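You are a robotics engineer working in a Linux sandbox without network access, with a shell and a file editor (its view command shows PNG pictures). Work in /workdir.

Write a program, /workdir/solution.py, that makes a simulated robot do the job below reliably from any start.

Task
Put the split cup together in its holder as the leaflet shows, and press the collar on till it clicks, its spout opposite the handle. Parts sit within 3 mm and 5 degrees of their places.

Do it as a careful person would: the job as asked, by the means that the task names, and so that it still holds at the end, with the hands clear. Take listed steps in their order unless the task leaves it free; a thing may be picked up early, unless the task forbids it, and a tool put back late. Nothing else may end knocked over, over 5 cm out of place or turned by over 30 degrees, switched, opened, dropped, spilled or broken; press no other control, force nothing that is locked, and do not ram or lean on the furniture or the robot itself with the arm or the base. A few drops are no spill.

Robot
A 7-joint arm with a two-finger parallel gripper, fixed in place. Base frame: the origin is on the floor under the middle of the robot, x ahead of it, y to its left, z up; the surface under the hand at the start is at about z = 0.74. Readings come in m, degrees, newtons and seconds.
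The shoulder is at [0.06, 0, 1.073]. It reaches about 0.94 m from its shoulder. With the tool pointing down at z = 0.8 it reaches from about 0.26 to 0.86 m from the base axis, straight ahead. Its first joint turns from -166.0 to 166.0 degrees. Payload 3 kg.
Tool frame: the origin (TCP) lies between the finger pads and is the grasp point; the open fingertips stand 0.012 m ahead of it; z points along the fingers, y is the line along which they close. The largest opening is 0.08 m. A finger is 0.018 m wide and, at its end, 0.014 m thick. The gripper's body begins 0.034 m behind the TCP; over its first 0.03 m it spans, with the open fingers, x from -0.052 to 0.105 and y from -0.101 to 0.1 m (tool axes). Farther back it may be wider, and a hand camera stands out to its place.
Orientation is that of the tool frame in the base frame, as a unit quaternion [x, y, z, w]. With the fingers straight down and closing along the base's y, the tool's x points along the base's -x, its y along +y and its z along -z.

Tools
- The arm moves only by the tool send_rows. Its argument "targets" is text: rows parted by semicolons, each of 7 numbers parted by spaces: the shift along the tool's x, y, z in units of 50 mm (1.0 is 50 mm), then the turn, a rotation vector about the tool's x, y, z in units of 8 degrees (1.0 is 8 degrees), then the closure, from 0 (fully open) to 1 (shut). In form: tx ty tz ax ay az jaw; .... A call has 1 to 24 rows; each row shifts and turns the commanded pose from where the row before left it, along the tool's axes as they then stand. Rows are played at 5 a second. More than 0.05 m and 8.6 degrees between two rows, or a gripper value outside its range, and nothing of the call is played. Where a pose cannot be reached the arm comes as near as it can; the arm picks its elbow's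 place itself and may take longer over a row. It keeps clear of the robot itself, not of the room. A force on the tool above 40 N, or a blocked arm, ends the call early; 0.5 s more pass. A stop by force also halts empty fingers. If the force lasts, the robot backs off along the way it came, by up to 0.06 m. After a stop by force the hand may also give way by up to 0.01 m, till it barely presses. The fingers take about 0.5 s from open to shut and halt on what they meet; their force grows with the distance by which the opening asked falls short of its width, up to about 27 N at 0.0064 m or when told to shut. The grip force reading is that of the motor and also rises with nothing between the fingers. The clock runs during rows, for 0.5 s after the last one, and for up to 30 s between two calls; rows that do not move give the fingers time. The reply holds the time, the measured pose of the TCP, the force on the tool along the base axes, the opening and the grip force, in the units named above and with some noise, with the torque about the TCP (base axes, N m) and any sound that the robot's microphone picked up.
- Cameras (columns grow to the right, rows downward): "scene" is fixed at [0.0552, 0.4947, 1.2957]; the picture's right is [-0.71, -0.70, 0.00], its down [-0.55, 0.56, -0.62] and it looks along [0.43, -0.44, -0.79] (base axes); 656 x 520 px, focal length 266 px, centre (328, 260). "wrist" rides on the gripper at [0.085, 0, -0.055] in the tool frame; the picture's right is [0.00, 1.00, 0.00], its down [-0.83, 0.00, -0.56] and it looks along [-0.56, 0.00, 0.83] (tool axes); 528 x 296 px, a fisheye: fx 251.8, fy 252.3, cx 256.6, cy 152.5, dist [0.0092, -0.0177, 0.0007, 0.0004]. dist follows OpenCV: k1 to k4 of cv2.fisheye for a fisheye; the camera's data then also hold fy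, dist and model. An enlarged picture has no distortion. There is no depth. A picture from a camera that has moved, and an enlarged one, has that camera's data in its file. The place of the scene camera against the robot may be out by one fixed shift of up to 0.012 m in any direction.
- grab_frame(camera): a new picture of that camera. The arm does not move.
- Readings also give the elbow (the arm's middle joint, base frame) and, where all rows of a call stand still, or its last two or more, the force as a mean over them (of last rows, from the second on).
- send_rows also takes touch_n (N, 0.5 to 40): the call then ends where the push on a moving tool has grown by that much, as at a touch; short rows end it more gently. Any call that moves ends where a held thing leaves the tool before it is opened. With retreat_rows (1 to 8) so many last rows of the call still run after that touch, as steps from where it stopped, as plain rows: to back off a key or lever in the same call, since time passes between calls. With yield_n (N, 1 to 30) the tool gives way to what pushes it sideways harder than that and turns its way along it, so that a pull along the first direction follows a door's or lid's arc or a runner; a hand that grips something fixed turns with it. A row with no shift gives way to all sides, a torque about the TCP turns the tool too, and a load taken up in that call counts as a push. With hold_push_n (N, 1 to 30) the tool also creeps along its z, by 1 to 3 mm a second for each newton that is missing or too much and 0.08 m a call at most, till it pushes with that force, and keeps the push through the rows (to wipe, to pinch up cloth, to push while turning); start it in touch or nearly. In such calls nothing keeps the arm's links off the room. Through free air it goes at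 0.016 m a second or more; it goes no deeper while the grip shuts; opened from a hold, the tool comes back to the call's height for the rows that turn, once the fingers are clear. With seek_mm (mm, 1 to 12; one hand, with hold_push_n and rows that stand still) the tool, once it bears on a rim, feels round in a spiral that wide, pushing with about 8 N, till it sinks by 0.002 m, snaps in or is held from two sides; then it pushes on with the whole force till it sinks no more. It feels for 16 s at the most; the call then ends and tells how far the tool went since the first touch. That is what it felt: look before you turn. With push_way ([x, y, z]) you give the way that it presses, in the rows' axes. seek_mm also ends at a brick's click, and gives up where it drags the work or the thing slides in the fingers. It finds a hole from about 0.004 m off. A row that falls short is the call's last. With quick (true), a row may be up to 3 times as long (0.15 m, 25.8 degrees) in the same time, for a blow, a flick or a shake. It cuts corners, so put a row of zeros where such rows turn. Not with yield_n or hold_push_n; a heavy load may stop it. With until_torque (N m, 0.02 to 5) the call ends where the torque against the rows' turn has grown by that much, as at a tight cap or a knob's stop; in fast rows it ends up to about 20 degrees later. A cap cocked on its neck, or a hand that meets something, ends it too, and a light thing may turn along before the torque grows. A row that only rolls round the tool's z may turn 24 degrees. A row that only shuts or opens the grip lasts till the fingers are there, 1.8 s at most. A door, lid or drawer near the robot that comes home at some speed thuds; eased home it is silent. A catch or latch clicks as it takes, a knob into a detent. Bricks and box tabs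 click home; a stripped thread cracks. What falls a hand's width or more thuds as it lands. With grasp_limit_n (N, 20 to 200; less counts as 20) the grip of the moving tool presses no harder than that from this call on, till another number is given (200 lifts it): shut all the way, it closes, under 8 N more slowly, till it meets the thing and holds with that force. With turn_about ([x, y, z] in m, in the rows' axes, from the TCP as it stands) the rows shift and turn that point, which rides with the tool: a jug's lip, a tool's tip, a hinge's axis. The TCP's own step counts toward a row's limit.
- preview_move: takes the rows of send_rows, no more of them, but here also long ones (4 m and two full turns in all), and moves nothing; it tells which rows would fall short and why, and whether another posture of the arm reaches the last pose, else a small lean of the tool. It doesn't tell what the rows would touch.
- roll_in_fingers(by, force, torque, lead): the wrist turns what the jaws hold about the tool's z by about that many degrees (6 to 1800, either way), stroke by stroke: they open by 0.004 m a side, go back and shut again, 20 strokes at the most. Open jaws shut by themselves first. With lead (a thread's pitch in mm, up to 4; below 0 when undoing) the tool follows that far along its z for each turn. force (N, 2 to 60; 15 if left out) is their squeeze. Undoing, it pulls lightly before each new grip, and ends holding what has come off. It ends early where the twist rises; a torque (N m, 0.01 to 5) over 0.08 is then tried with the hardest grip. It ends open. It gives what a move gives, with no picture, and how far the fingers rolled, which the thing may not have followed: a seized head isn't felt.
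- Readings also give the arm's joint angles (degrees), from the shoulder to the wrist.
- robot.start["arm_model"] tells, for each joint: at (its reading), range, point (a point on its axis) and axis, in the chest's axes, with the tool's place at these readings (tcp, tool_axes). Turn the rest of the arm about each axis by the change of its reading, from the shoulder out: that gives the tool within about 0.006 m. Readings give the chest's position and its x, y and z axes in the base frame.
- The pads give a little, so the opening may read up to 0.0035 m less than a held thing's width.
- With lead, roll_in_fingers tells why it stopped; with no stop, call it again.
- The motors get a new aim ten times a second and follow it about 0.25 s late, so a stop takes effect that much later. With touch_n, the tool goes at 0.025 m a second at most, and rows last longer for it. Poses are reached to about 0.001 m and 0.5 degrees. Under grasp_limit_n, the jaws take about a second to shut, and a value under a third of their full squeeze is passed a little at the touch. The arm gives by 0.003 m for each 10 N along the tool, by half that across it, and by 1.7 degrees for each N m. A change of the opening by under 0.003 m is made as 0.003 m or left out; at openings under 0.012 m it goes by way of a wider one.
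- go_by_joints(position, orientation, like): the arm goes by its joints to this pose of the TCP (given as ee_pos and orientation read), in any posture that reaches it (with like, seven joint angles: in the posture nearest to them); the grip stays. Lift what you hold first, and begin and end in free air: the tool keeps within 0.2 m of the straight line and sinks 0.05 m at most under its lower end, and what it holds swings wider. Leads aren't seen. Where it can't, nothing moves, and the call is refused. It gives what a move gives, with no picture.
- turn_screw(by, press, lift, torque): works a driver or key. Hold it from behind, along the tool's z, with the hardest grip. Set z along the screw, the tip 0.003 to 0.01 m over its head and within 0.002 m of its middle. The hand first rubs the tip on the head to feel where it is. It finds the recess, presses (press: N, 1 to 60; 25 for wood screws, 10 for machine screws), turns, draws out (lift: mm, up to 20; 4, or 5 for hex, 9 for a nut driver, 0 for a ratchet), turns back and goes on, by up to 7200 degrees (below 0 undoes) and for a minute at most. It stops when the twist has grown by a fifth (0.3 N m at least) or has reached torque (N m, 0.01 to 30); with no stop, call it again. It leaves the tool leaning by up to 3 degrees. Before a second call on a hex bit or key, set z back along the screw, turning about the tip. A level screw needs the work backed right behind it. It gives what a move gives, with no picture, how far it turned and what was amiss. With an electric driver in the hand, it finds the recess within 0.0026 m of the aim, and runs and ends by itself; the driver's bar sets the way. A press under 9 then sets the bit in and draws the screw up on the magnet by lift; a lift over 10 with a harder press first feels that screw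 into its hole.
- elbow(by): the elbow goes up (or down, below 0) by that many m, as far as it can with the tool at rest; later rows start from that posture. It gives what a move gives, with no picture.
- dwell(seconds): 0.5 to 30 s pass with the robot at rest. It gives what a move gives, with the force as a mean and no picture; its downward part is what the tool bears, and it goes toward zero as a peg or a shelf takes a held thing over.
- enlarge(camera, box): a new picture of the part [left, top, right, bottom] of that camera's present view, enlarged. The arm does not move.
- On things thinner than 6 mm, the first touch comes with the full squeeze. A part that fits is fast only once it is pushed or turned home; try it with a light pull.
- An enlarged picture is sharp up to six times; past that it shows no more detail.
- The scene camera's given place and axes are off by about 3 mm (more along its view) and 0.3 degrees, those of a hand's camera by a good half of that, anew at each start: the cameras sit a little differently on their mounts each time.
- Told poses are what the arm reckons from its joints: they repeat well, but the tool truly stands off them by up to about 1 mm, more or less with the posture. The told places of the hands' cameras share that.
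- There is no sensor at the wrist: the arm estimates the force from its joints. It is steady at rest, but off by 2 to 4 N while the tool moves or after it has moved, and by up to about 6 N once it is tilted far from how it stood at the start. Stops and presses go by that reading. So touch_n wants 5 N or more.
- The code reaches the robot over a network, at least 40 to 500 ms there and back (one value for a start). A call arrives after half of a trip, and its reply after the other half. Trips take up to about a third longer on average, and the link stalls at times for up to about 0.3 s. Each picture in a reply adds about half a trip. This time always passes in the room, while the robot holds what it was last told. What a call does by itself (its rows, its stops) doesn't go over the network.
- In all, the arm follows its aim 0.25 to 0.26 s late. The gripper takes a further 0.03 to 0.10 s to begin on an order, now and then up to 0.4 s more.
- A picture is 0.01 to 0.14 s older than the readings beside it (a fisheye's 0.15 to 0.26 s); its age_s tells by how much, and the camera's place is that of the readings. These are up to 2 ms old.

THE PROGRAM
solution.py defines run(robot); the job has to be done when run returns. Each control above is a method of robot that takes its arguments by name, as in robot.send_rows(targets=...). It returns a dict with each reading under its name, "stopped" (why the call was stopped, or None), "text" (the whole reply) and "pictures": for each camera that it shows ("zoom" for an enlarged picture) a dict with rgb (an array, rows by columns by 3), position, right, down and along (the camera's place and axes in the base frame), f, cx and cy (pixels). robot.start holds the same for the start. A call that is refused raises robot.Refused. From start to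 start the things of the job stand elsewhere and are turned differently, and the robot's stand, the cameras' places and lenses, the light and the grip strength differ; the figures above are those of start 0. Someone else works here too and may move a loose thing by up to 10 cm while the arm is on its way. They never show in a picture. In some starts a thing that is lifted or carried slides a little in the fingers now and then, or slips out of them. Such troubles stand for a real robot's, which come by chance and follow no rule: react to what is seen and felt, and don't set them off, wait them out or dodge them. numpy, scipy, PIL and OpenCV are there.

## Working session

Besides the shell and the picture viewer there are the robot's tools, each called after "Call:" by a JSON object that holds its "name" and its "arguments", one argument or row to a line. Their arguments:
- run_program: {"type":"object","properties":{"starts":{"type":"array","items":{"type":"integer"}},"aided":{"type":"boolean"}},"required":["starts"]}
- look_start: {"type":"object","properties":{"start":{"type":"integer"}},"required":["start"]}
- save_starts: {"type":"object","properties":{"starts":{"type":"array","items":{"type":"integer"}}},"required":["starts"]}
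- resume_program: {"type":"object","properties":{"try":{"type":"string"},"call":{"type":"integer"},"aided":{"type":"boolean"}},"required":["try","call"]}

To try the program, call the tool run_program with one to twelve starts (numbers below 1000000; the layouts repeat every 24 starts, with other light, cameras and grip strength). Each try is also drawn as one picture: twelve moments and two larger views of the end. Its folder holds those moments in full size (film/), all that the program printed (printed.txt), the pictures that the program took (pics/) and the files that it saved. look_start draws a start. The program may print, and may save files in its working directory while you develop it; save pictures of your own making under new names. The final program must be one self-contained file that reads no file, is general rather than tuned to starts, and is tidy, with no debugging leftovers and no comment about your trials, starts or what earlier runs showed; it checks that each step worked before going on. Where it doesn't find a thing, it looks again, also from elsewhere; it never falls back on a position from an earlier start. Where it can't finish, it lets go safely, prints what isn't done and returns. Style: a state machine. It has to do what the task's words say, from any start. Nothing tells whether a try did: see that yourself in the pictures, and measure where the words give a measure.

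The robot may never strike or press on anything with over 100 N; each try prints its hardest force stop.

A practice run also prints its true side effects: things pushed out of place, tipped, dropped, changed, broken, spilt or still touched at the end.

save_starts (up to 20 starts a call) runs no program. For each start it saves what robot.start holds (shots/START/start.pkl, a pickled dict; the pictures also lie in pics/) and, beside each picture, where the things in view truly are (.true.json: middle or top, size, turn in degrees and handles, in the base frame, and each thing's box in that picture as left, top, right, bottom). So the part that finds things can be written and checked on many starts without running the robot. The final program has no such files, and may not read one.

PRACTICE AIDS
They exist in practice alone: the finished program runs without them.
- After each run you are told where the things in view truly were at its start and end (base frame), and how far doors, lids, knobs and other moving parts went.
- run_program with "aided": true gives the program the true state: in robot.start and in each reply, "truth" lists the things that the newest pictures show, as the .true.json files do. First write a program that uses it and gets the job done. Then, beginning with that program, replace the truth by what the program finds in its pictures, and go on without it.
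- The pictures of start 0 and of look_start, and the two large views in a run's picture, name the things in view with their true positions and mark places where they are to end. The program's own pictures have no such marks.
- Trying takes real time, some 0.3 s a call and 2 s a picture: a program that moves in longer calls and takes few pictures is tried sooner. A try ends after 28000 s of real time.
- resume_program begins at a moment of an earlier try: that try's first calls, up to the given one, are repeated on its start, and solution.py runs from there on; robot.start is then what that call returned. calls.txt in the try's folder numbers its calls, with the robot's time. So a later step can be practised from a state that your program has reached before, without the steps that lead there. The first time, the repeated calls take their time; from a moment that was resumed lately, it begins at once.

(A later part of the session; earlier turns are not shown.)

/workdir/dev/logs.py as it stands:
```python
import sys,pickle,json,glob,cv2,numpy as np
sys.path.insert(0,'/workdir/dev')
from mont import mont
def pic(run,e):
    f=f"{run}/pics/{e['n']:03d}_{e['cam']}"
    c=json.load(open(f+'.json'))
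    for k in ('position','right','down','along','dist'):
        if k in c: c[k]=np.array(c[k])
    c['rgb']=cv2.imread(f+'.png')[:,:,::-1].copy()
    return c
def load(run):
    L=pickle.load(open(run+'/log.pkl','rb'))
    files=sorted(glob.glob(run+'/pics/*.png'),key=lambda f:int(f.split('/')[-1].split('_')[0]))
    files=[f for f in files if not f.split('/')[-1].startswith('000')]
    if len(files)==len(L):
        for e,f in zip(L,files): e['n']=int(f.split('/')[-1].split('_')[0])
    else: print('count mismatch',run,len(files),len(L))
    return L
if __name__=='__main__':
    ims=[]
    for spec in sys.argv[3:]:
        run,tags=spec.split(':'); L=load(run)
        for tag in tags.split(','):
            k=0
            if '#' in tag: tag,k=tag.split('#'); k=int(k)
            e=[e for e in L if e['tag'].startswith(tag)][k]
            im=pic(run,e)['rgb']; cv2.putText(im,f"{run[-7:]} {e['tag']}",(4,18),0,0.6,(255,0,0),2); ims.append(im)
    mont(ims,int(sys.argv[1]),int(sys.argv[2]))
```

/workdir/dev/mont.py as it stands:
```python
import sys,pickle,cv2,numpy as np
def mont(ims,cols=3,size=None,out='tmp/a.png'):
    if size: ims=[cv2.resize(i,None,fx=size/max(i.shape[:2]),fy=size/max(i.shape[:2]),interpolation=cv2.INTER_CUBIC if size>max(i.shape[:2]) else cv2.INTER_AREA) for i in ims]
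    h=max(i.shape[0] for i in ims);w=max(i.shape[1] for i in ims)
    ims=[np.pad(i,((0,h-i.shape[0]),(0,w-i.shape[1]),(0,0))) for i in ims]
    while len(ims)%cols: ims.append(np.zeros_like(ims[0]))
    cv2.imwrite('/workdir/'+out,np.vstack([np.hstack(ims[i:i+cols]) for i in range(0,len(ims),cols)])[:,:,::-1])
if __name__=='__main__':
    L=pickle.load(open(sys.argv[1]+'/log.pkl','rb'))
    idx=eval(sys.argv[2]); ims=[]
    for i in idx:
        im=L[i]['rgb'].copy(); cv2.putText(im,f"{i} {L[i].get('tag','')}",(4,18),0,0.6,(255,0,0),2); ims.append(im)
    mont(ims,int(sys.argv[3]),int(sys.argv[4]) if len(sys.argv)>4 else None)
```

Call:
{"name": "run_program", "arguments": {
  "starts": [0,1,2,4,5,12,14,8,10,13]
}}

```text
start 0: the program ran to its end; ended at 245 s after 125 calls; force stops 0; side effects: none; picture: runs/042_start0/film.png
truly, at the start (base frame, m): short divider middle [0.355, 0.499, 0.775], turned -53.0 degrees; medium divider middle [0.279, 0.44, 0.775], turned -53.0 degrees; long divider middle [0.381, 0.518, 0.775], turned -53.0 degrees; medium divider middle [0.33, 0.479, 0.775], turned -53.0 degrees; short divider middle [0.304, 0.46, 0.775], turned -53.0 degrees; slide-in handle middle [0.503, 0.245, 0.756], turned -30.0 degrees; spout collar middle [0.593, 0.287, 0.752], turned -47.0 degrees; split cup body middle [0.457, 0.373, 0.777], turned -45.0 degrees; slotted block middle [0.33, 0.479, 0.751], turned -53.0 degrees; split cup leaflet middle [0.648, 0.547, 0.873], turned -39.0 degrees; drip tray middle [0.182, 0.67, 0.747], turned -45.0 degrees; pouring strainer middle [0.058, 0.546, 0.757], turned -45.0 degrees
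truly, at the end (base frame, m): short divider middle [0.356, 0.501, 0.775], turned -52.0 degrees; medium divider middle [0.283, 0.444, 0.775], turned -52.0 degrees; long divider middle [0.394, 0.48, 0.783], turned -51.0 degrees; medium divider middle [0.332, 0.482, 0.775], turned -52.0 degrees; short divider middle [0.308, 0.463, 0.775], turned -52.0 degrees; slide-in handle middle [0.503, 0.245, 0.756], turned -30.0 degrees; spout collar middle [0.593, 0.287, 0.752], turned -47.0 degrees; split cup body middle [0.457, 0.373, 0.777], turned -45.0 degrees; slotted block middle [0.332, 0.482, 0.751], turned -52.0 degrees; split cup leaflet middle [0.648, 0.547, 0.873], turned -39.0 degrees; drip tray middle [0.182, 0.67, 0.747], turned -45.0 degrees; pouring strainer middle [0.058, 0.546, 0.757], turned -45.0 degrees
Not done: long divider, medium divider, medium divider, short divider, short divider, handle, collar END t245 calls 125

start 1: the program ran to its end; ended at 467 s after 247 calls; force stops 0; side effects: none; picture: runs/042_start1/film.png
truly, at the start (base frame, m): short divider middle [0.018, 0.774, 0.775], turned -9.0 degrees; medium divider middle [0.003, 0.679, 0.775], turned -9.0 degrees; long divider middle [0.023, 0.805, 0.775], turned -9.0 degrees; medium divider middle [0.013, 0.742, 0.775], turned -9.0 degrees; short divider middle [0.008, 0.711, 0.775], turned -9.0 degrees; slide-in handle middle [0.329, 0.603, 0.756], turned 172.0 degrees; spout collar middle [0.383, 0.771, 0.752], turned -176.0 degrees; pouring strainer middle [-0.195, 0.627, 0.757], turned 0.0 degrees
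truly, at the end (base frame, m): short divider middle [0.207, 0.753, 0.779], turned 1.0 degrees; medium divider middle [0.206, 0.77, 0.779], turned -179.0 degrees; long divider middle [0.205, 0.787, 0.779], turned 1.0 degrees; medium divider middle [0.205, 0.804, 0.779], turned 1.0 degrees; short divider middle [0.205, 0.821, 0.779], turned 1.0 degrees; slide-in handle middle [0.282, 0.789, 0.782], turned 1.0 degrees; spout collar middle [0.201, 0.787, 0.812], turned 0.0 degrees; split cup body middle [0.21, 0.787, 0.777], turned 1.0 degrees; split cup leaflet middle [0.215, 1.03, 0.873], turned 15.0 degrees; slotted block middle [0.015, 0.751, 0.751], turned -9.0 degrees
Done: the dividers and the handle are in their seats, and the collar has clicked. END t467 calls 247

start 2: the program ran to its end; ended at 765 s after 428 calls; force stops 0; side effects: none; picture: runs/042_start2/film.png
truly, at the start (base frame, m): short divider middle [0.521, 0.583, 0.775], turned -17.0 degrees; medium divider middle [0.492, 0.491, 0.775], turned -17.0 degrees; long divider middle [0.53, 0.613, 0.775], turned -17.0 degrees; medium divider middle [0.511, 0.552, 0.775], turned -17.0 degrees; short divider middle [0.502, 0.522, 0.775], turned -17.0 degrees; slide-in handle middle [0.617, 0.28, 0.756], turned 173.0 degrees; spout collar middle [0.788, 0.325, 0.752], turned -160.0 degrees; split cup body middle [0.669, 0.444, 0.777], turned -45.0 degrees; slotted block middle [0.511, 0.552, 0.751], turned -17.0 degrees
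truly, at the end (base frame, m): short divider middle [0.691, 0.469, 0.779], turned 132.0 degrees; medium divider middle [0.656, 0.432, 0.802], turned 130.0 degrees; long divider middle [0.666, 0.447, 0.779], turned 132.0 degrees; medium divider middle [0.678, 0.459, 0.779], turned 132.0 degrees; short divider middle [0.641, 0.424, 0.779], turned 132.0 degrees; slide-in handle middle [0.636, 0.336, 0.756], turned 141.0 degrees; spout collar middle [0.788, 0.325, 0.752], turned -160.0 degrees; split cup body middle [0.668, 0.444, 0.777], turned -48.0 degrees; slotted block middle [0.51, 0.551, 0.751], turned -18.0 degrees; split cup leaflet middle [0.852, 0.645, 0.873], turned -62.0 degrees
Not done: handle, collar END t765 calls 428

start 4: the program ran to its end; ended at 627 s after 352 calls; force stops 1, the hardest at 40 N; side effects: none; picture: runs/042_start4/film.png
truly, at the start (base frame, m): short divider middle [0.024, 0.758, 0.775], turned 1.0 degrees; medium divider middle [0.026, 0.662, 0.775], turned 1.0 degrees; long divider middle [0.024, 0.79, 0.775], turned 1.0 degrees; medium divider middle [0.025, 0.726, 0.775], turned 1.0 degrees; short divider middle [0.025, 0.694, 0.775], turned 1.0 degrees; slide-in handle middle [0.106, 0.517, 0.756], turned -70.0 degrees; spout collar middle [0.226, 0.536, 0.752], turned -2.0 degrees; pouring strainer middle [-0.195, 0.527, 0.757], turned 0.0 degrees; slotted block middle [0.025, 0.726, 0.751], turned 1.0 degrees; drip tray middle [-0.195, 0.702, 0.747], turned 0.0 degrees; split cup body middle [0.209, 0.687, 0.777], turned 0.0 degrees
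truly, at the end (base frame, m): short divider middle [0.205, 0.721, 0.779], turned -179.0 degrees; medium divider middle [0.204, 0.704, 0.779], turned -179.0 degrees; long divider middle [0.205, 0.687, 0.779], turned -179.0 degrees; medium divider middle [0.206, 0.671, 0.779], turned -179.0 degrees; short divider middle [0.205, 0.653, 0.779], turned -179.0 degrees; slide-in handle middle [0.282, 0.689, 0.782], turned 1.0 degrees; spout collar middle [0.217, 0.502, 0.752], turned 9.0 degrees; slotted block middle [0.223, 0.549, 0.775], turned 171.0 degrees; split cup body middle [0.209, 0.687, 0.777], turned 1.0 degrees; pouring strainer middle [-0.195, 0.527, 0.757], turned 0.0 degrees; split cup leaflet middle [0.189, 0.961, 0.873], turned 8.0 degrees
Not done: collar END t627 calls 352

start 5: the program ran to its end; ended at 278 s after 216 calls; force stops 0; side effects: none; picture: runs/042_start5/film.png
truly, at the start (base frame, m): short divider middle [0.003, 0.524, 0.775], turned 0.0 degrees; medium divider middle [0.003, 0.428, 0.775], turned 0.0 degrees; long divider middle [0.004, 0.556, 0.775], turned 0.0 degrees; medium divider middle [0.003, 0.492, 0.775], turned 0.0 degrees; short divider middle [0.003, 0.46, 0.775], turned 0.0 degrees; slide-in handle middle [0.198, 0.479, 0.756], turned 177.0 degrees; spout collar middle [0.36, 0.595, 0.752], turned 44.0 degrees; split cup body middle [0.159, 0.587, 0.777], turned 0.0 degrees
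truly, at the end (base frame, m): short divider middle [0.003, 0.522, 0.775], turned 0.0 degrees; medium divider middle [0.025, 0.457, 0.791], turned 1.0 degrees; long divider middle [0.156, 0.587, 0.779], turned 179.0 degrees; medium divider middle [0.003, 0.49, 0.775], turned 0.0 degrees; short divider middle [-0.01, 0.459, 0.775], turned 0.0 degrees; slide-in handle middle [0.198, 0.479, 0.756], turned 177.0 degrees; spout collar middle [0.36, 0.595, 0.752], turned 44.0 degrees; slotted block middle [0.003, 0.49, 0.751], turned 0.0 degrees; split cup body middle [0.16, 0.587, 0.777], turned -1.0 degrees; drip tray middle [-0.245, 0.602, 0.747], turned 0.0 degrees; split cup leaflet middle [0.158, 0.872, 0.873], turned -9.0 degrees
Not done: medium divider, medium divider, short divider, short divider, handle, collar END t278 calls 216

start 12: the program ran to its end; ended at 665 s after 313 calls; force stops 2, the hardest at 40 N; side effects: none; picture: runs/042_start12/film.png
truly, at the start (base frame, m): short divider middle [0.118, 0.65, 0.775], turned 2.0 degrees; medium divider middle [0.121, 0.554, 0.775], turned 2.0 degrees; long divider middle [0.117, 0.682, 0.775], turned 2.0 degrees; medium divider middle [0.119, 0.618, 0.775], turned 2.0 degrees; short divider middle [0.12, 0.586, 0.775], turned 2.0 degrees; slide-in handle middle [0.286, 0.488, 0.756], turned 20.0 degrees; spout collar middle [0.442, 0.605, 0.752], turned -4.0 degrees; slotted block middle [0.119, 0.618, 0.751], turned 2.0 degrees; split cup body middle [0.259, 0.637, 0.777], turned 0.0 degrees; pouring strainer middle [-0.145, 0.477, 0.757], turned 0.0 degrees
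truly, at the end (base frame, m): short divider middle [0.256, 0.603, 0.779], turned -179.0 degrees; medium divider middle [0.256, 0.654, 0.779], turned -179.0 degrees; long divider middle [0.256, 0.637, 0.779], turned -180.0 degrees; medium divider middle [0.26, 0.621, 0.814], turned -175.0 degrees; short divider middle [0.256, 0.671, 0.779], turned -180.0 degrees; slide-in handle middle [0.286, 0.488, 0.756], turned 20.0 degrees; spout collar middle [0.442, 0.605, 0.752], turned -4.0 degrees; split cup body middle [0.26, 0.637, 0.777], turned 1.0 degrees; slotted block middle [0.095, 0.619, 0.751], turned -4.0 degrees; split cup leaflet middle [0.205, 0.966, 0.873], turned 1.0 degrees
Not done: medium divider, handle, collar END t665 calls 313

start 14: the program ran to its end; ended at 361 s after 232 calls; force stops 0; side effects: none; picture: runs/042_start14/film.png
truly, at the start (base frame, m): short divider middle [0.413, 0.507, 0.775], turned -35.0 degrees; medium divider middle [0.359, 0.428, 0.775], turned -35.0 degrees; long divider middle [0.432, 0.533, 0.775], turned -35.0 degrees; medium divider middle [0.395, 0.481, 0.775], turned -35.0 degrees; short divider middle [0.377, 0.454, 0.775], turned -35.0 degrees; slide-in handle middle [0.341, 0.303, 0.756], turned -21.0 degrees; spout collar middle [0.614, 0.205, 0.752], turned 178.0 degrees; split cup body middle [0.528, 0.373, 0.777], turned -45.0 degrees; slotted block middle [0.395, 0.481, 0.751], turned -35.0 degrees
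truly, at the end (base frame, m): short divider middle [0.5, 0.352, 0.779], turned 136.0 degrees; medium divider middle [0.536, 0.389, 0.779], turned 136.0 degrees; long divider middle [0.525, 0.376, 0.779], turned 136.0 degrees; medium divider middle [0.512, 0.364, 0.779], turned 136.0 degrees; short divider middle [0.548, 0.401, 0.779], turned 136.0 degrees; slide-in handle middle [0.579, 0.323, 0.782], turned -44.0 degrees; spout collar middle [0.521, 0.379, 0.812], turned -44.0 degrees; split cup body middle [0.527, 0.374, 0.777], turned -44.0 degrees; slotted block middle [0.396, 0.481, 0.751], turned -34.0 degrees; split cup leaflet middle [0.703, 0.573, 0.873], turned -50.0 degrees
Done: the dividers and the handle are in their seats, and the collar has clicked. END t361 calls 232

start 8: the program ran to its end; ended at 1069 s after 613 calls; force stops 1, the hardest at 40 N; side effects: none; picture: runs/042_start8/film.png
truly, at the start (base frame, m): short divider middle [-0.009, 0.803, 0.775], turned -4.0 degrees; medium divider middle [-0.017, 0.707, 0.775], turned -4.0 degrees; long divider middle [-0.007, 0.835, 0.775], turned -4.0 degrees; medium divider middle [-0.012, 0.771, 0.775], turned -4.0 degrees; short divider middle [-0.014, 0.739, 0.775], turned -4.0 degrees; slide-in handle middle [0.35, 0.597, 0.756], turned -129.0 degrees; spout collar middle [0.34, 0.723, 0.752], turned -3.0 degrees
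truly, at the end (base frame, m): short divider middle [0.156, 0.773, 0.819], turned -2.0 degrees; medium divider middle [0.156, 0.754, 0.779], turned 1.0 degrees; long divider middle [0.156, 0.737, 0.779], turned 1.0 degrees; medium divider middle [0.157, 0.72, 0.779], turned 1.0 degrees; short divider middle [0.258, 0.609, 0.741], turned 55.0 degrees; slide-in handle middle [0.35, 0.597, 0.756], turned -129.0 degrees; spout collar middle [0.34, 0.723, 0.752], turned -3.0 degrees; split cup body middle [0.16, 0.737, 0.777], turned 1.0 degrees; slotted block middle [0.059, 0.782, 0.764], turned -16.0 degrees; split cup leaflet middle [0.13, 1.007, 0.873], turned 1.0 degrees
Not done: short divider, short divider, handle, collar END t1069 calls 613

start 10: the program ran to its end; ended at 593 s after 293 calls; force stops 1, the hardest at 40 N; side effects: none; picture: runs/042_start10/film.png
truly, at the start (base frame, m): short divider middle [0.092, 0.677, 0.775], turned 3.0 degrees; medium divider middle [0.096, 0.581, 0.775], turned 3.0 degrees; long divider middle [0.09, 0.708, 0.775], turned 3.0 degrees; medium divider middle [0.093, 0.645, 0.775], turned 3.0 degrees; short divider middle [0.095, 0.613, 0.775], turned 3.0 degrees; slide-in handle middle [0.405, 0.606, 0.756], turned -99.0 degrees; spout collar middle [0.437, 0.707, 0.752], turned 180.0 degrees; slotted block middle [0.093, 0.645, 0.751], turned 3.0 degrees; pouring strainer middle [-0.145, 0.577, 0.757], turned 0.0 degrees; split cup body middle [0.259, 0.737, 0.777], turned 0.0 degrees
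truly, at the end (base frame, m): short divider middle [0.259, 0.703, 0.779], turned -172.0 degrees; medium divider middle [0.252, 0.754, 0.779], turned -172.0 degrees; long divider middle [0.242, 0.727, 0.796], turned 95.0 degrees; medium divider middle [0.257, 0.72, 0.779], turned -172.0 degrees; short divider middle [0.25, 0.77, 0.779], turned -172.0 degrees; slide-in handle middle [0.405, 0.606, 0.756], turned -99.0 degrees; spout collar middle [0.437, 0.707, 0.752], turned 180.0 degrees; split cup body middle [0.26, 0.738, 0.777], turned 8.0 degrees; split cup leaflet middle [0.225, 0.956, 0.873], turned 12.0 degrees; slotted block middle [0.075, 0.644, 0.751], turned 14.0 degrees
Not done: long divider, handle, collar END t593 calls 293

start 13: the program ran to its end; ended at 381 s after 203 calls; force stops 0; side effects: none; picture: runs/042_start13/film.png
truly, at the start (base frame, m): short divider middle [0.046, 0.707, 0.775], turned -35.0 degrees; medium divider middle [-0.009, 0.629, 0.775], turned -35.0 degrees; long divider middle [0.064, 0.734, 0.775], turned -35.0 degrees; medium divider middle [0.027, 0.681, 0.775], turned -35.0 degrees; short divider middle [0.009, 0.655, 0.775], turned -35.0 degrees; slide-in handle middle [0.373, 0.599, 0.756], turned 9.0 degrees; spout collar middle [0.38, 0.712, 0.752], turned -2.0 degrees; slotted block middle [0.027, 0.681, 0.751], turned -35.0 degrees; pouring strainer middle [-0.195, 0.577, 0.757], turned 0.0 degrees
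truly, at the end (base frame, m): short divider middle [0.045, 0.707, 0.775], turned -35.0 degrees; medium divider middle [0.222, 0.736, 0.779], turned -91.0 degrees; long divider middle [0.205, 0.736, 0.779], turned -91.0 degrees; medium divider middle [0.187, 0.725, 0.796], turned 28.0 degrees; short divider middle [0.009, 0.655, 0.775], turned -35.0 degrees; slide-in handle middle [0.373, 0.599, 0.756], turned 9.0 degrees; spout collar middle [0.38, 0.712, 0.752], turned -2.0 degrees; split cup body middle [0.205, 0.733, 0.777], turned -91.0 degrees; slotted block middle [0.027, 0.681, 0.751], turned -35.0 degrees; split cup leaflet middle [0.163, 0.996, 0.873], turned 5.0 degrees
Not done: medium divider, short divider, short divider, handle, collar END t381 calls 203
```

```bash
cd /workdir && python3 dev/sum.py 042 9 | cut -c1-750; for s in 1 2 12 10; do echo == $s; awk '/^set_down/{f=1} f{print} /^inspect/{f=0}' runs/042_start$s/out.txt | cut -c1-100 | grep -v '^find\|^approach\|^size\|   grip' | head -22; done
```

```text
0 FAIL Not done: long divider, medium divider, medium divider, short divider, short div t245  lon:sG.faglAR.faaaaZgR.faaZgbfaaaaaZgbfaaaZgbfaX | lon/align#26 OFF DROP long divider 1 7 | lon/align#26 sup 0.01 | lon/grasp#68 touch [-0.0, 0.5, -30.1] [0.1, 0.6, 2.6] | lon/grasp#91 touch [-0.4, 1.0, -35.8] [-0.1, -0.6, 5.9] | lon/grasp#110 touch [-0.3, 1.1, -19.5] [1.7, -0.1, 7.9]
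1 OK t467  med:faglAR.faglAI.faZfaZDfaZgSClAI. han:faglAI.H. | lon/pinch#22 sup 0.50 | med/align#50 OFF DROP medium divider 3 9 | med/align#50 sup 0.00 | med/insert#171 jam [-0.5, 1.2, -10.5]
2 FAIL Not done: handle, collar t765  med:faglAR.faglAI.faZfaZDfaZgSClAI.fafafafaffafafaR.faR. han:fagbfagbfagbfagbfagbfagbfagbfagbfagbfagbfagbfagbfagbfagbfagbfagbX | med/align#49 OFF DROP medium divider 5 23 | med/align#49 sup 0.00 | med/approach#186 OFF [1.1, 0.2, -14.5, -0.8, 0.4, -0.2] [26.0, 71.5, 19.7, 35.4, -20.1, | med/find#188 OFF [-0.5, -0.5, 11.5, 0.6, -0.3, -0.1] [24.9, 68.9, 20.2, 40.2, -20.0 | med/find#188 OFF [0.1, 1.2, 3.5, -0.2, -0.2, 0.2] [23.9, 14.2, 13.5, 108.6, -3.6, 5 | han/grasp#282 touch [-1.4, 1.6, -25.1] [0.6, 0.8, 2.2] | han/grasp#292 touch [1.1, -1.0, -26.0] [-0.2, 1.4, 0.7] | han/grasp#302 touch [-3.2, 2.2, -23.2] [0.8, 0.1, 1.8] | han/grasp#312 touch [1.4, -1.1, -24.8] [2.6, 1.6, 1.2]
4 FAIL Not done: collar t627  lon:sG.faglAR.faZfaZDfaZgSCRAI. sho:faglAI.faglAIAIAIAI. col:fagbfagbfafaffafaffafaffafaffagbfaX | lon/grasp#20 touch [-0.3, 0.6, -1.0] [-0.2, -0.1, -0.3] | lon/align#27 OFF DROP long divider 5 24 | lon/align#27 sup 0.01 | sho/insert#124 jam [0.1, 0.1, 6.1] | sho/insert#134 jam [-0.4, 0.5, -1.9] | sho/insert#142 jam [1.4, -0.3, -3.8] | lon/scoop#183 STOP stopped in row 1: the force on the tool passed its limit at 40 N  | lon/recover#187 OFF [0.9, -3.8, 3.6, 1.1, 0.3, -0.1] [24.3, 46.2, 49.7, 109.4, 8.4, 25 | lon/align#188 sup 0.50
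5 FAIL Not done: medium divider, medium divider, short divider, short divider, handle,  t278  med:faglAR.faZglAIAIAIAIAIAIAIAIAIAIAIAIAIAIAIXB | med/align#50 OFF DROP medium divider 1 9 | med/align#50 sup 0.00 | med/insert#71 jam [0.4, 0.8, 12.9] | med/insert#71 jam [0.3, 0.6, 11.3] | med/insert#80 jam [-0.2, 1.5, 10.7] | med/insert#80 jam [0.1, 1.8, 10.1] | med/insert#89 jam [1.3, 1.4, 10.2] | med/insert#89 jam [1.0, 2.0, 9.9] | med/insert#98 jam [-0.5, 1.1, 9.7]
8 FAIL Not done: short divider, short divider, handle, collar t1069 lon:sG.fagbfagbfaglAI. sho:faglAR.faglABfaglABfaglABfaglABfaglABfaglABfaglABfaglABfaglABfaglABfaglABfaZfaaZfaZDfaaZgSClABfafafaafaZDfaZDfaZgSClABfaZgbfaZgSClABfaZDfaaZgR.H.H.H.H.H.H.H.H.H.H.H.H.H.H.H.HX | lon/grasp#19 OFF [0.1, 0.5, -3.2, -0.7, -0.1, -0.1] [88.6, 79.1, 16.3, 36.0, -19.5, | lon/back_off#21 OFF [0.3, -0.6, 3.5, 0.6, -0.1, 0.1] [86.6, 70.9, 16.6, 47.9, -20.3, 5 | lon/grasp#29 touch [0.3, -0.2, -2.9] [0.2, -1.1, 0.6] | lon/pinch#41 sup 0.52 | sho/align#115 OFF DROP short divider 5 7 | sho/align#115 sup 0.15 | sho/align#131 sup 0.18 | sho/align#151 sup 0.22 | sho/align#171 sup 0.21
10 FAIL Not done: long divider, handle, collar t593  lon:sG.faglAR.faZfaZDfaZDfaZgbfaZDfaZgRSClAI.H.H.fafaafaaaffafafaaaX | lon/align#26 OFF DROP long divider 22 24 | lon/align#26 STOP stopped in row 14: the held thing left the tool; the commanded po | sho/lift#95 slid -11.1 | lon/grasp#166 touch [-0.3, -0.1, -24.0] [-0.6, 1.6, 1.7] | lon/pinch#188 STOP stopped in row 1: the force on the tool passed its limit at 40 N  | lon/approach#288 OFF [1.6, 0.3, -11.3, -0.5, 0.5, -0.3] [65.4, 71.1, 20.2, 37.2, -21.0, | lon/approach#290 OFF [0.7, -3.4, -3.3, 0.8, 0.1, 0.2] [60.1, 52.9, 18.2, 71.3, -16.8, 5 | lon/give_up#292 OFF [-1.0, 2.9, 14.1, -0.2, -0.8, 0.1] [58.8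, 46.8, 20.4, 69.7, -15.2,
12 FAIL Not done: medium divider, handle, collar t665  med:faglAI.faglAR.faZfaZDfaZgR.faZgbfaZDfaZgR.faZgSClAI.fafafafafafafafafafaX | med/align#74 OFF DROP medium divider 10 24 | med/align#74 sup 0.02 | med/pinch#149 STOP stopped in row 1: the force on the tool passed its limit at 40 N  | med/recover#150 OFF [1.3, 1.3, 2.9, 0.4, -0.1, 0.0] [20.4, 27.4, 56.7, 127.9, -35.3, 4 | med/grasp#157 touch [-0.4, 0.4, -23.9] [0.5, -0.7, 1.2] | med/grasp#177 STOP stopped in row 21: the force on the tool passed its limit at 40 N | med/approach#253 OFF [-2.3, 15.2, -11.4, -3.3, -0.4, 0.4] [90.6, 79.2, 0.8, 35.2, -0.9, | med/find#255 OFF [1.8, -8.9, 7.0, 1.8, 0.1, -0.3] [90.7, 78.1, 0.6, 36.2, -1.0, 24. | med/find#255 OFF [-2.3, 0.9, -3.6, 0.5, 1.6, -0.3
13 FAIL Not done: medium divider, short divider, short divider, handle, collar t381  med:faglAI.faglAR.fafafaR.fafaaaaaaffafafaR.ffafafX | med/align#73 STOP stopped in row 8: the held thing left the tool; the commanded pos | med/approach#124 OFF [2.5, 0.7, -4.8, -0.1, 0.3, -0.0] [73.2, 48.3, 9.4, 77.3, -9.0, 55 | med/approach#126 OFF [-3.4, -2.3, -0.6, 0.7, -0.2, -0.2] [72.0, 44.3, 9.2, 85.4, -8.0,  | med/approach#130 OFF [1.7, 0.2, 6.8, -0.0, 0.4, 0.2] [83.9, 70.8, -0.9, 38.4, 0.6, 66.6
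14 OK t361  med:faglAR.faZgSClAI.faglAI. | med/align#52 OFF DROP medium divider 17 24 | med/align#52 sup 0.01
== 1
set_down medium divider #150 t292
scoop medium divider #157 t306
pinch medium divider #162 t319
   hold [-1.6, 0.0, 0.2, 0.0, -0.1, 0.0] w 0.0027 sup 0.59 ov 22.2
lift medium divider #164 t320
   hold [-1.6, 0.0, 0.2, 0.0, -0.1, -0.0] w 0.0027 sup 0.61 ov 22.2
align medium divider #167 t324
   hold [-1.6, 0.0, 6.1, 0.0, -0.1, 0.0] w 0.0027 sup 0.88 ov 28.1
insert medium divider #171 t329
   mouth [-0.3, 0.5, 2.1]  [-0.0, -0.1, -0.1]
   mouth [-0.3, 0.4, 2.3]  [-0.0, -0.1, -0.1]
   mouth [-0.5, 1.2, -10.5] touch [0.1, -0.2, 0.0]
inspect medium divider #178 t341
== 2
set_down medium divider #145 t248
scoop medium divider #152 t258
pinch medium divider #157 t271
   hold [-4.5, -0.0, 0.4, -0.0, 0.0, 0.0] w 0.0024 sup 0.63 ov 22.4
lift medium divider #159 t272
   hold [-4.5, 0.0, 0.2, 0.0, 0.0, 0.0] w 0.0024 sup 0.62 ov 22.2
align medium divider #162 t274
   hold [-4.5, 0.0, -0.1, 0.0, 0.0, 0.0] w 0.0024 sup 0.78 ov 21.9
insert medium divider #167 t282
   mouth [0.4, -0.0, 2.6]  [0.1, -0.0, 0.1]
   mouth [0.1, 0.9, -16.0] touch [-0.0, -0.5, -0.0]
inspect medium divider #172 t291
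== 12
set_down medium divider #189 t409
scoop medium divider #196 t421
pinch medium divider #201 t434
   hold [-4.1, -0.0, 0.4, -0.0, -0.2, -0.0] w 0.0026 sup 0.63 ov 22.4
lift medium divider #203 t435
   hold [-4.1, 0.0, 0.4, 0.0, -0.2, -0.0] w 0.0026 sup 0.6 ov 22.4
align medium divider #206 t438
   hold [-4.1, 0.0, 0.4, 0.0, -0.2, -0.0] w 0.0026 sup 0.76 ov 22.4
insert medium divider #211 t448
   mouth [0.0, 0.0, 2.9]  [-0.0, -0.0, 0.0]
   mouth [0.4, 1.1, -15.2] touch [0.2, -0.3, 0.0]
inspect medium divider #216 t458
== 10
set_down long divider #190 t391
scoop long divider #196 t401
pinch long divider #201 t414
   hold [-6.5, 0.0, 0.8, 0.0, -0.1, 0.0] w 0.0026 sup 0.59 ov 22.8
lift long divider #203 t416
   hold [-6.5, -0.0, 0.7, -0.0, -0.1, -0.0] w 0.0026 sup 0.65 ov 22.7
align long divider #206 t419
   hold [-6.6, -0.0, -0.4, -0.0, -0.1, 0.0] w 0.0026 sup 0.61 ov 21.6
insert long divider #211 t428
   mouth [0.5, -0.1, 2.9]  [-0.2, 0.1, -0.1]
   mouth [0.4, 1.3, -20.0] touch [0.3, -0.6, -0.0]
inspect long divider #216 t438
```

```bash
cd /workdir && grep -m3 'cup \[' runs/042_start13/out.txt; grep -A14 'OFF DROP' runs/042_start8/out.txt | cut -c1-90;  python3 dev/logs.py 4 450 "runs/042_start13:inspect med#1,find med#2" "runs/042_start8:find short#1,lift short#1,align short#1,align short#2" "runs/042_start4:approach short#1,lift short#1,align short#1" "runs/042_start5:approach med#1,pinch med#1,align med#1" "runs/042_start2:pinch med#2,inspect med#2" "runs/042_start12:pinch med#2,inspect med#-1"
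```

```text
   cup [205.8, 736.9] 0.0 mount [2.8, -1.0, -4.7]
   cup [205.7, 736.8] 0.17 mount [2.8, -1.0, -4.7]
   cup [206.4, 736.8] 0.78 mount [2.8, -1.0, -4.7]
   OFF DROP short divider 5 7
   hold [0.9, 0.0, 0.2, 0.0, -0.7, 0.0] w 0.0072 sup 0.15 ov 30.2
recover short divider #117 t172
inspect short divider #118 t173
   cup [155.2, 737.1] 0.01 mount [-0.9, -1.1, 0.4]
find short divider #120 t175
   sight t1 [-14.0, 746.0, 783.0] -5.0 0.85
approach short divider #122 t179
   sight t0 [-13.0, 747.0, 777.0] 176.0 0.77
   grip [0.0, 0.0, 40.0] 180.0 lean 0.2
grasp short divider #124 t184
pinch short divider #126 t189
   hold [-1.5, 0.0, 0.1, -0.0, -0.2, -0.0] w 0.0027 sup 0.63 ov 30.1
lift short divider #128 t190
   hold [-1.5, -0.0, 0.0, -0.0, -0.2, -0.0] w 0.0027 sup 0.87 ov 30.0
```

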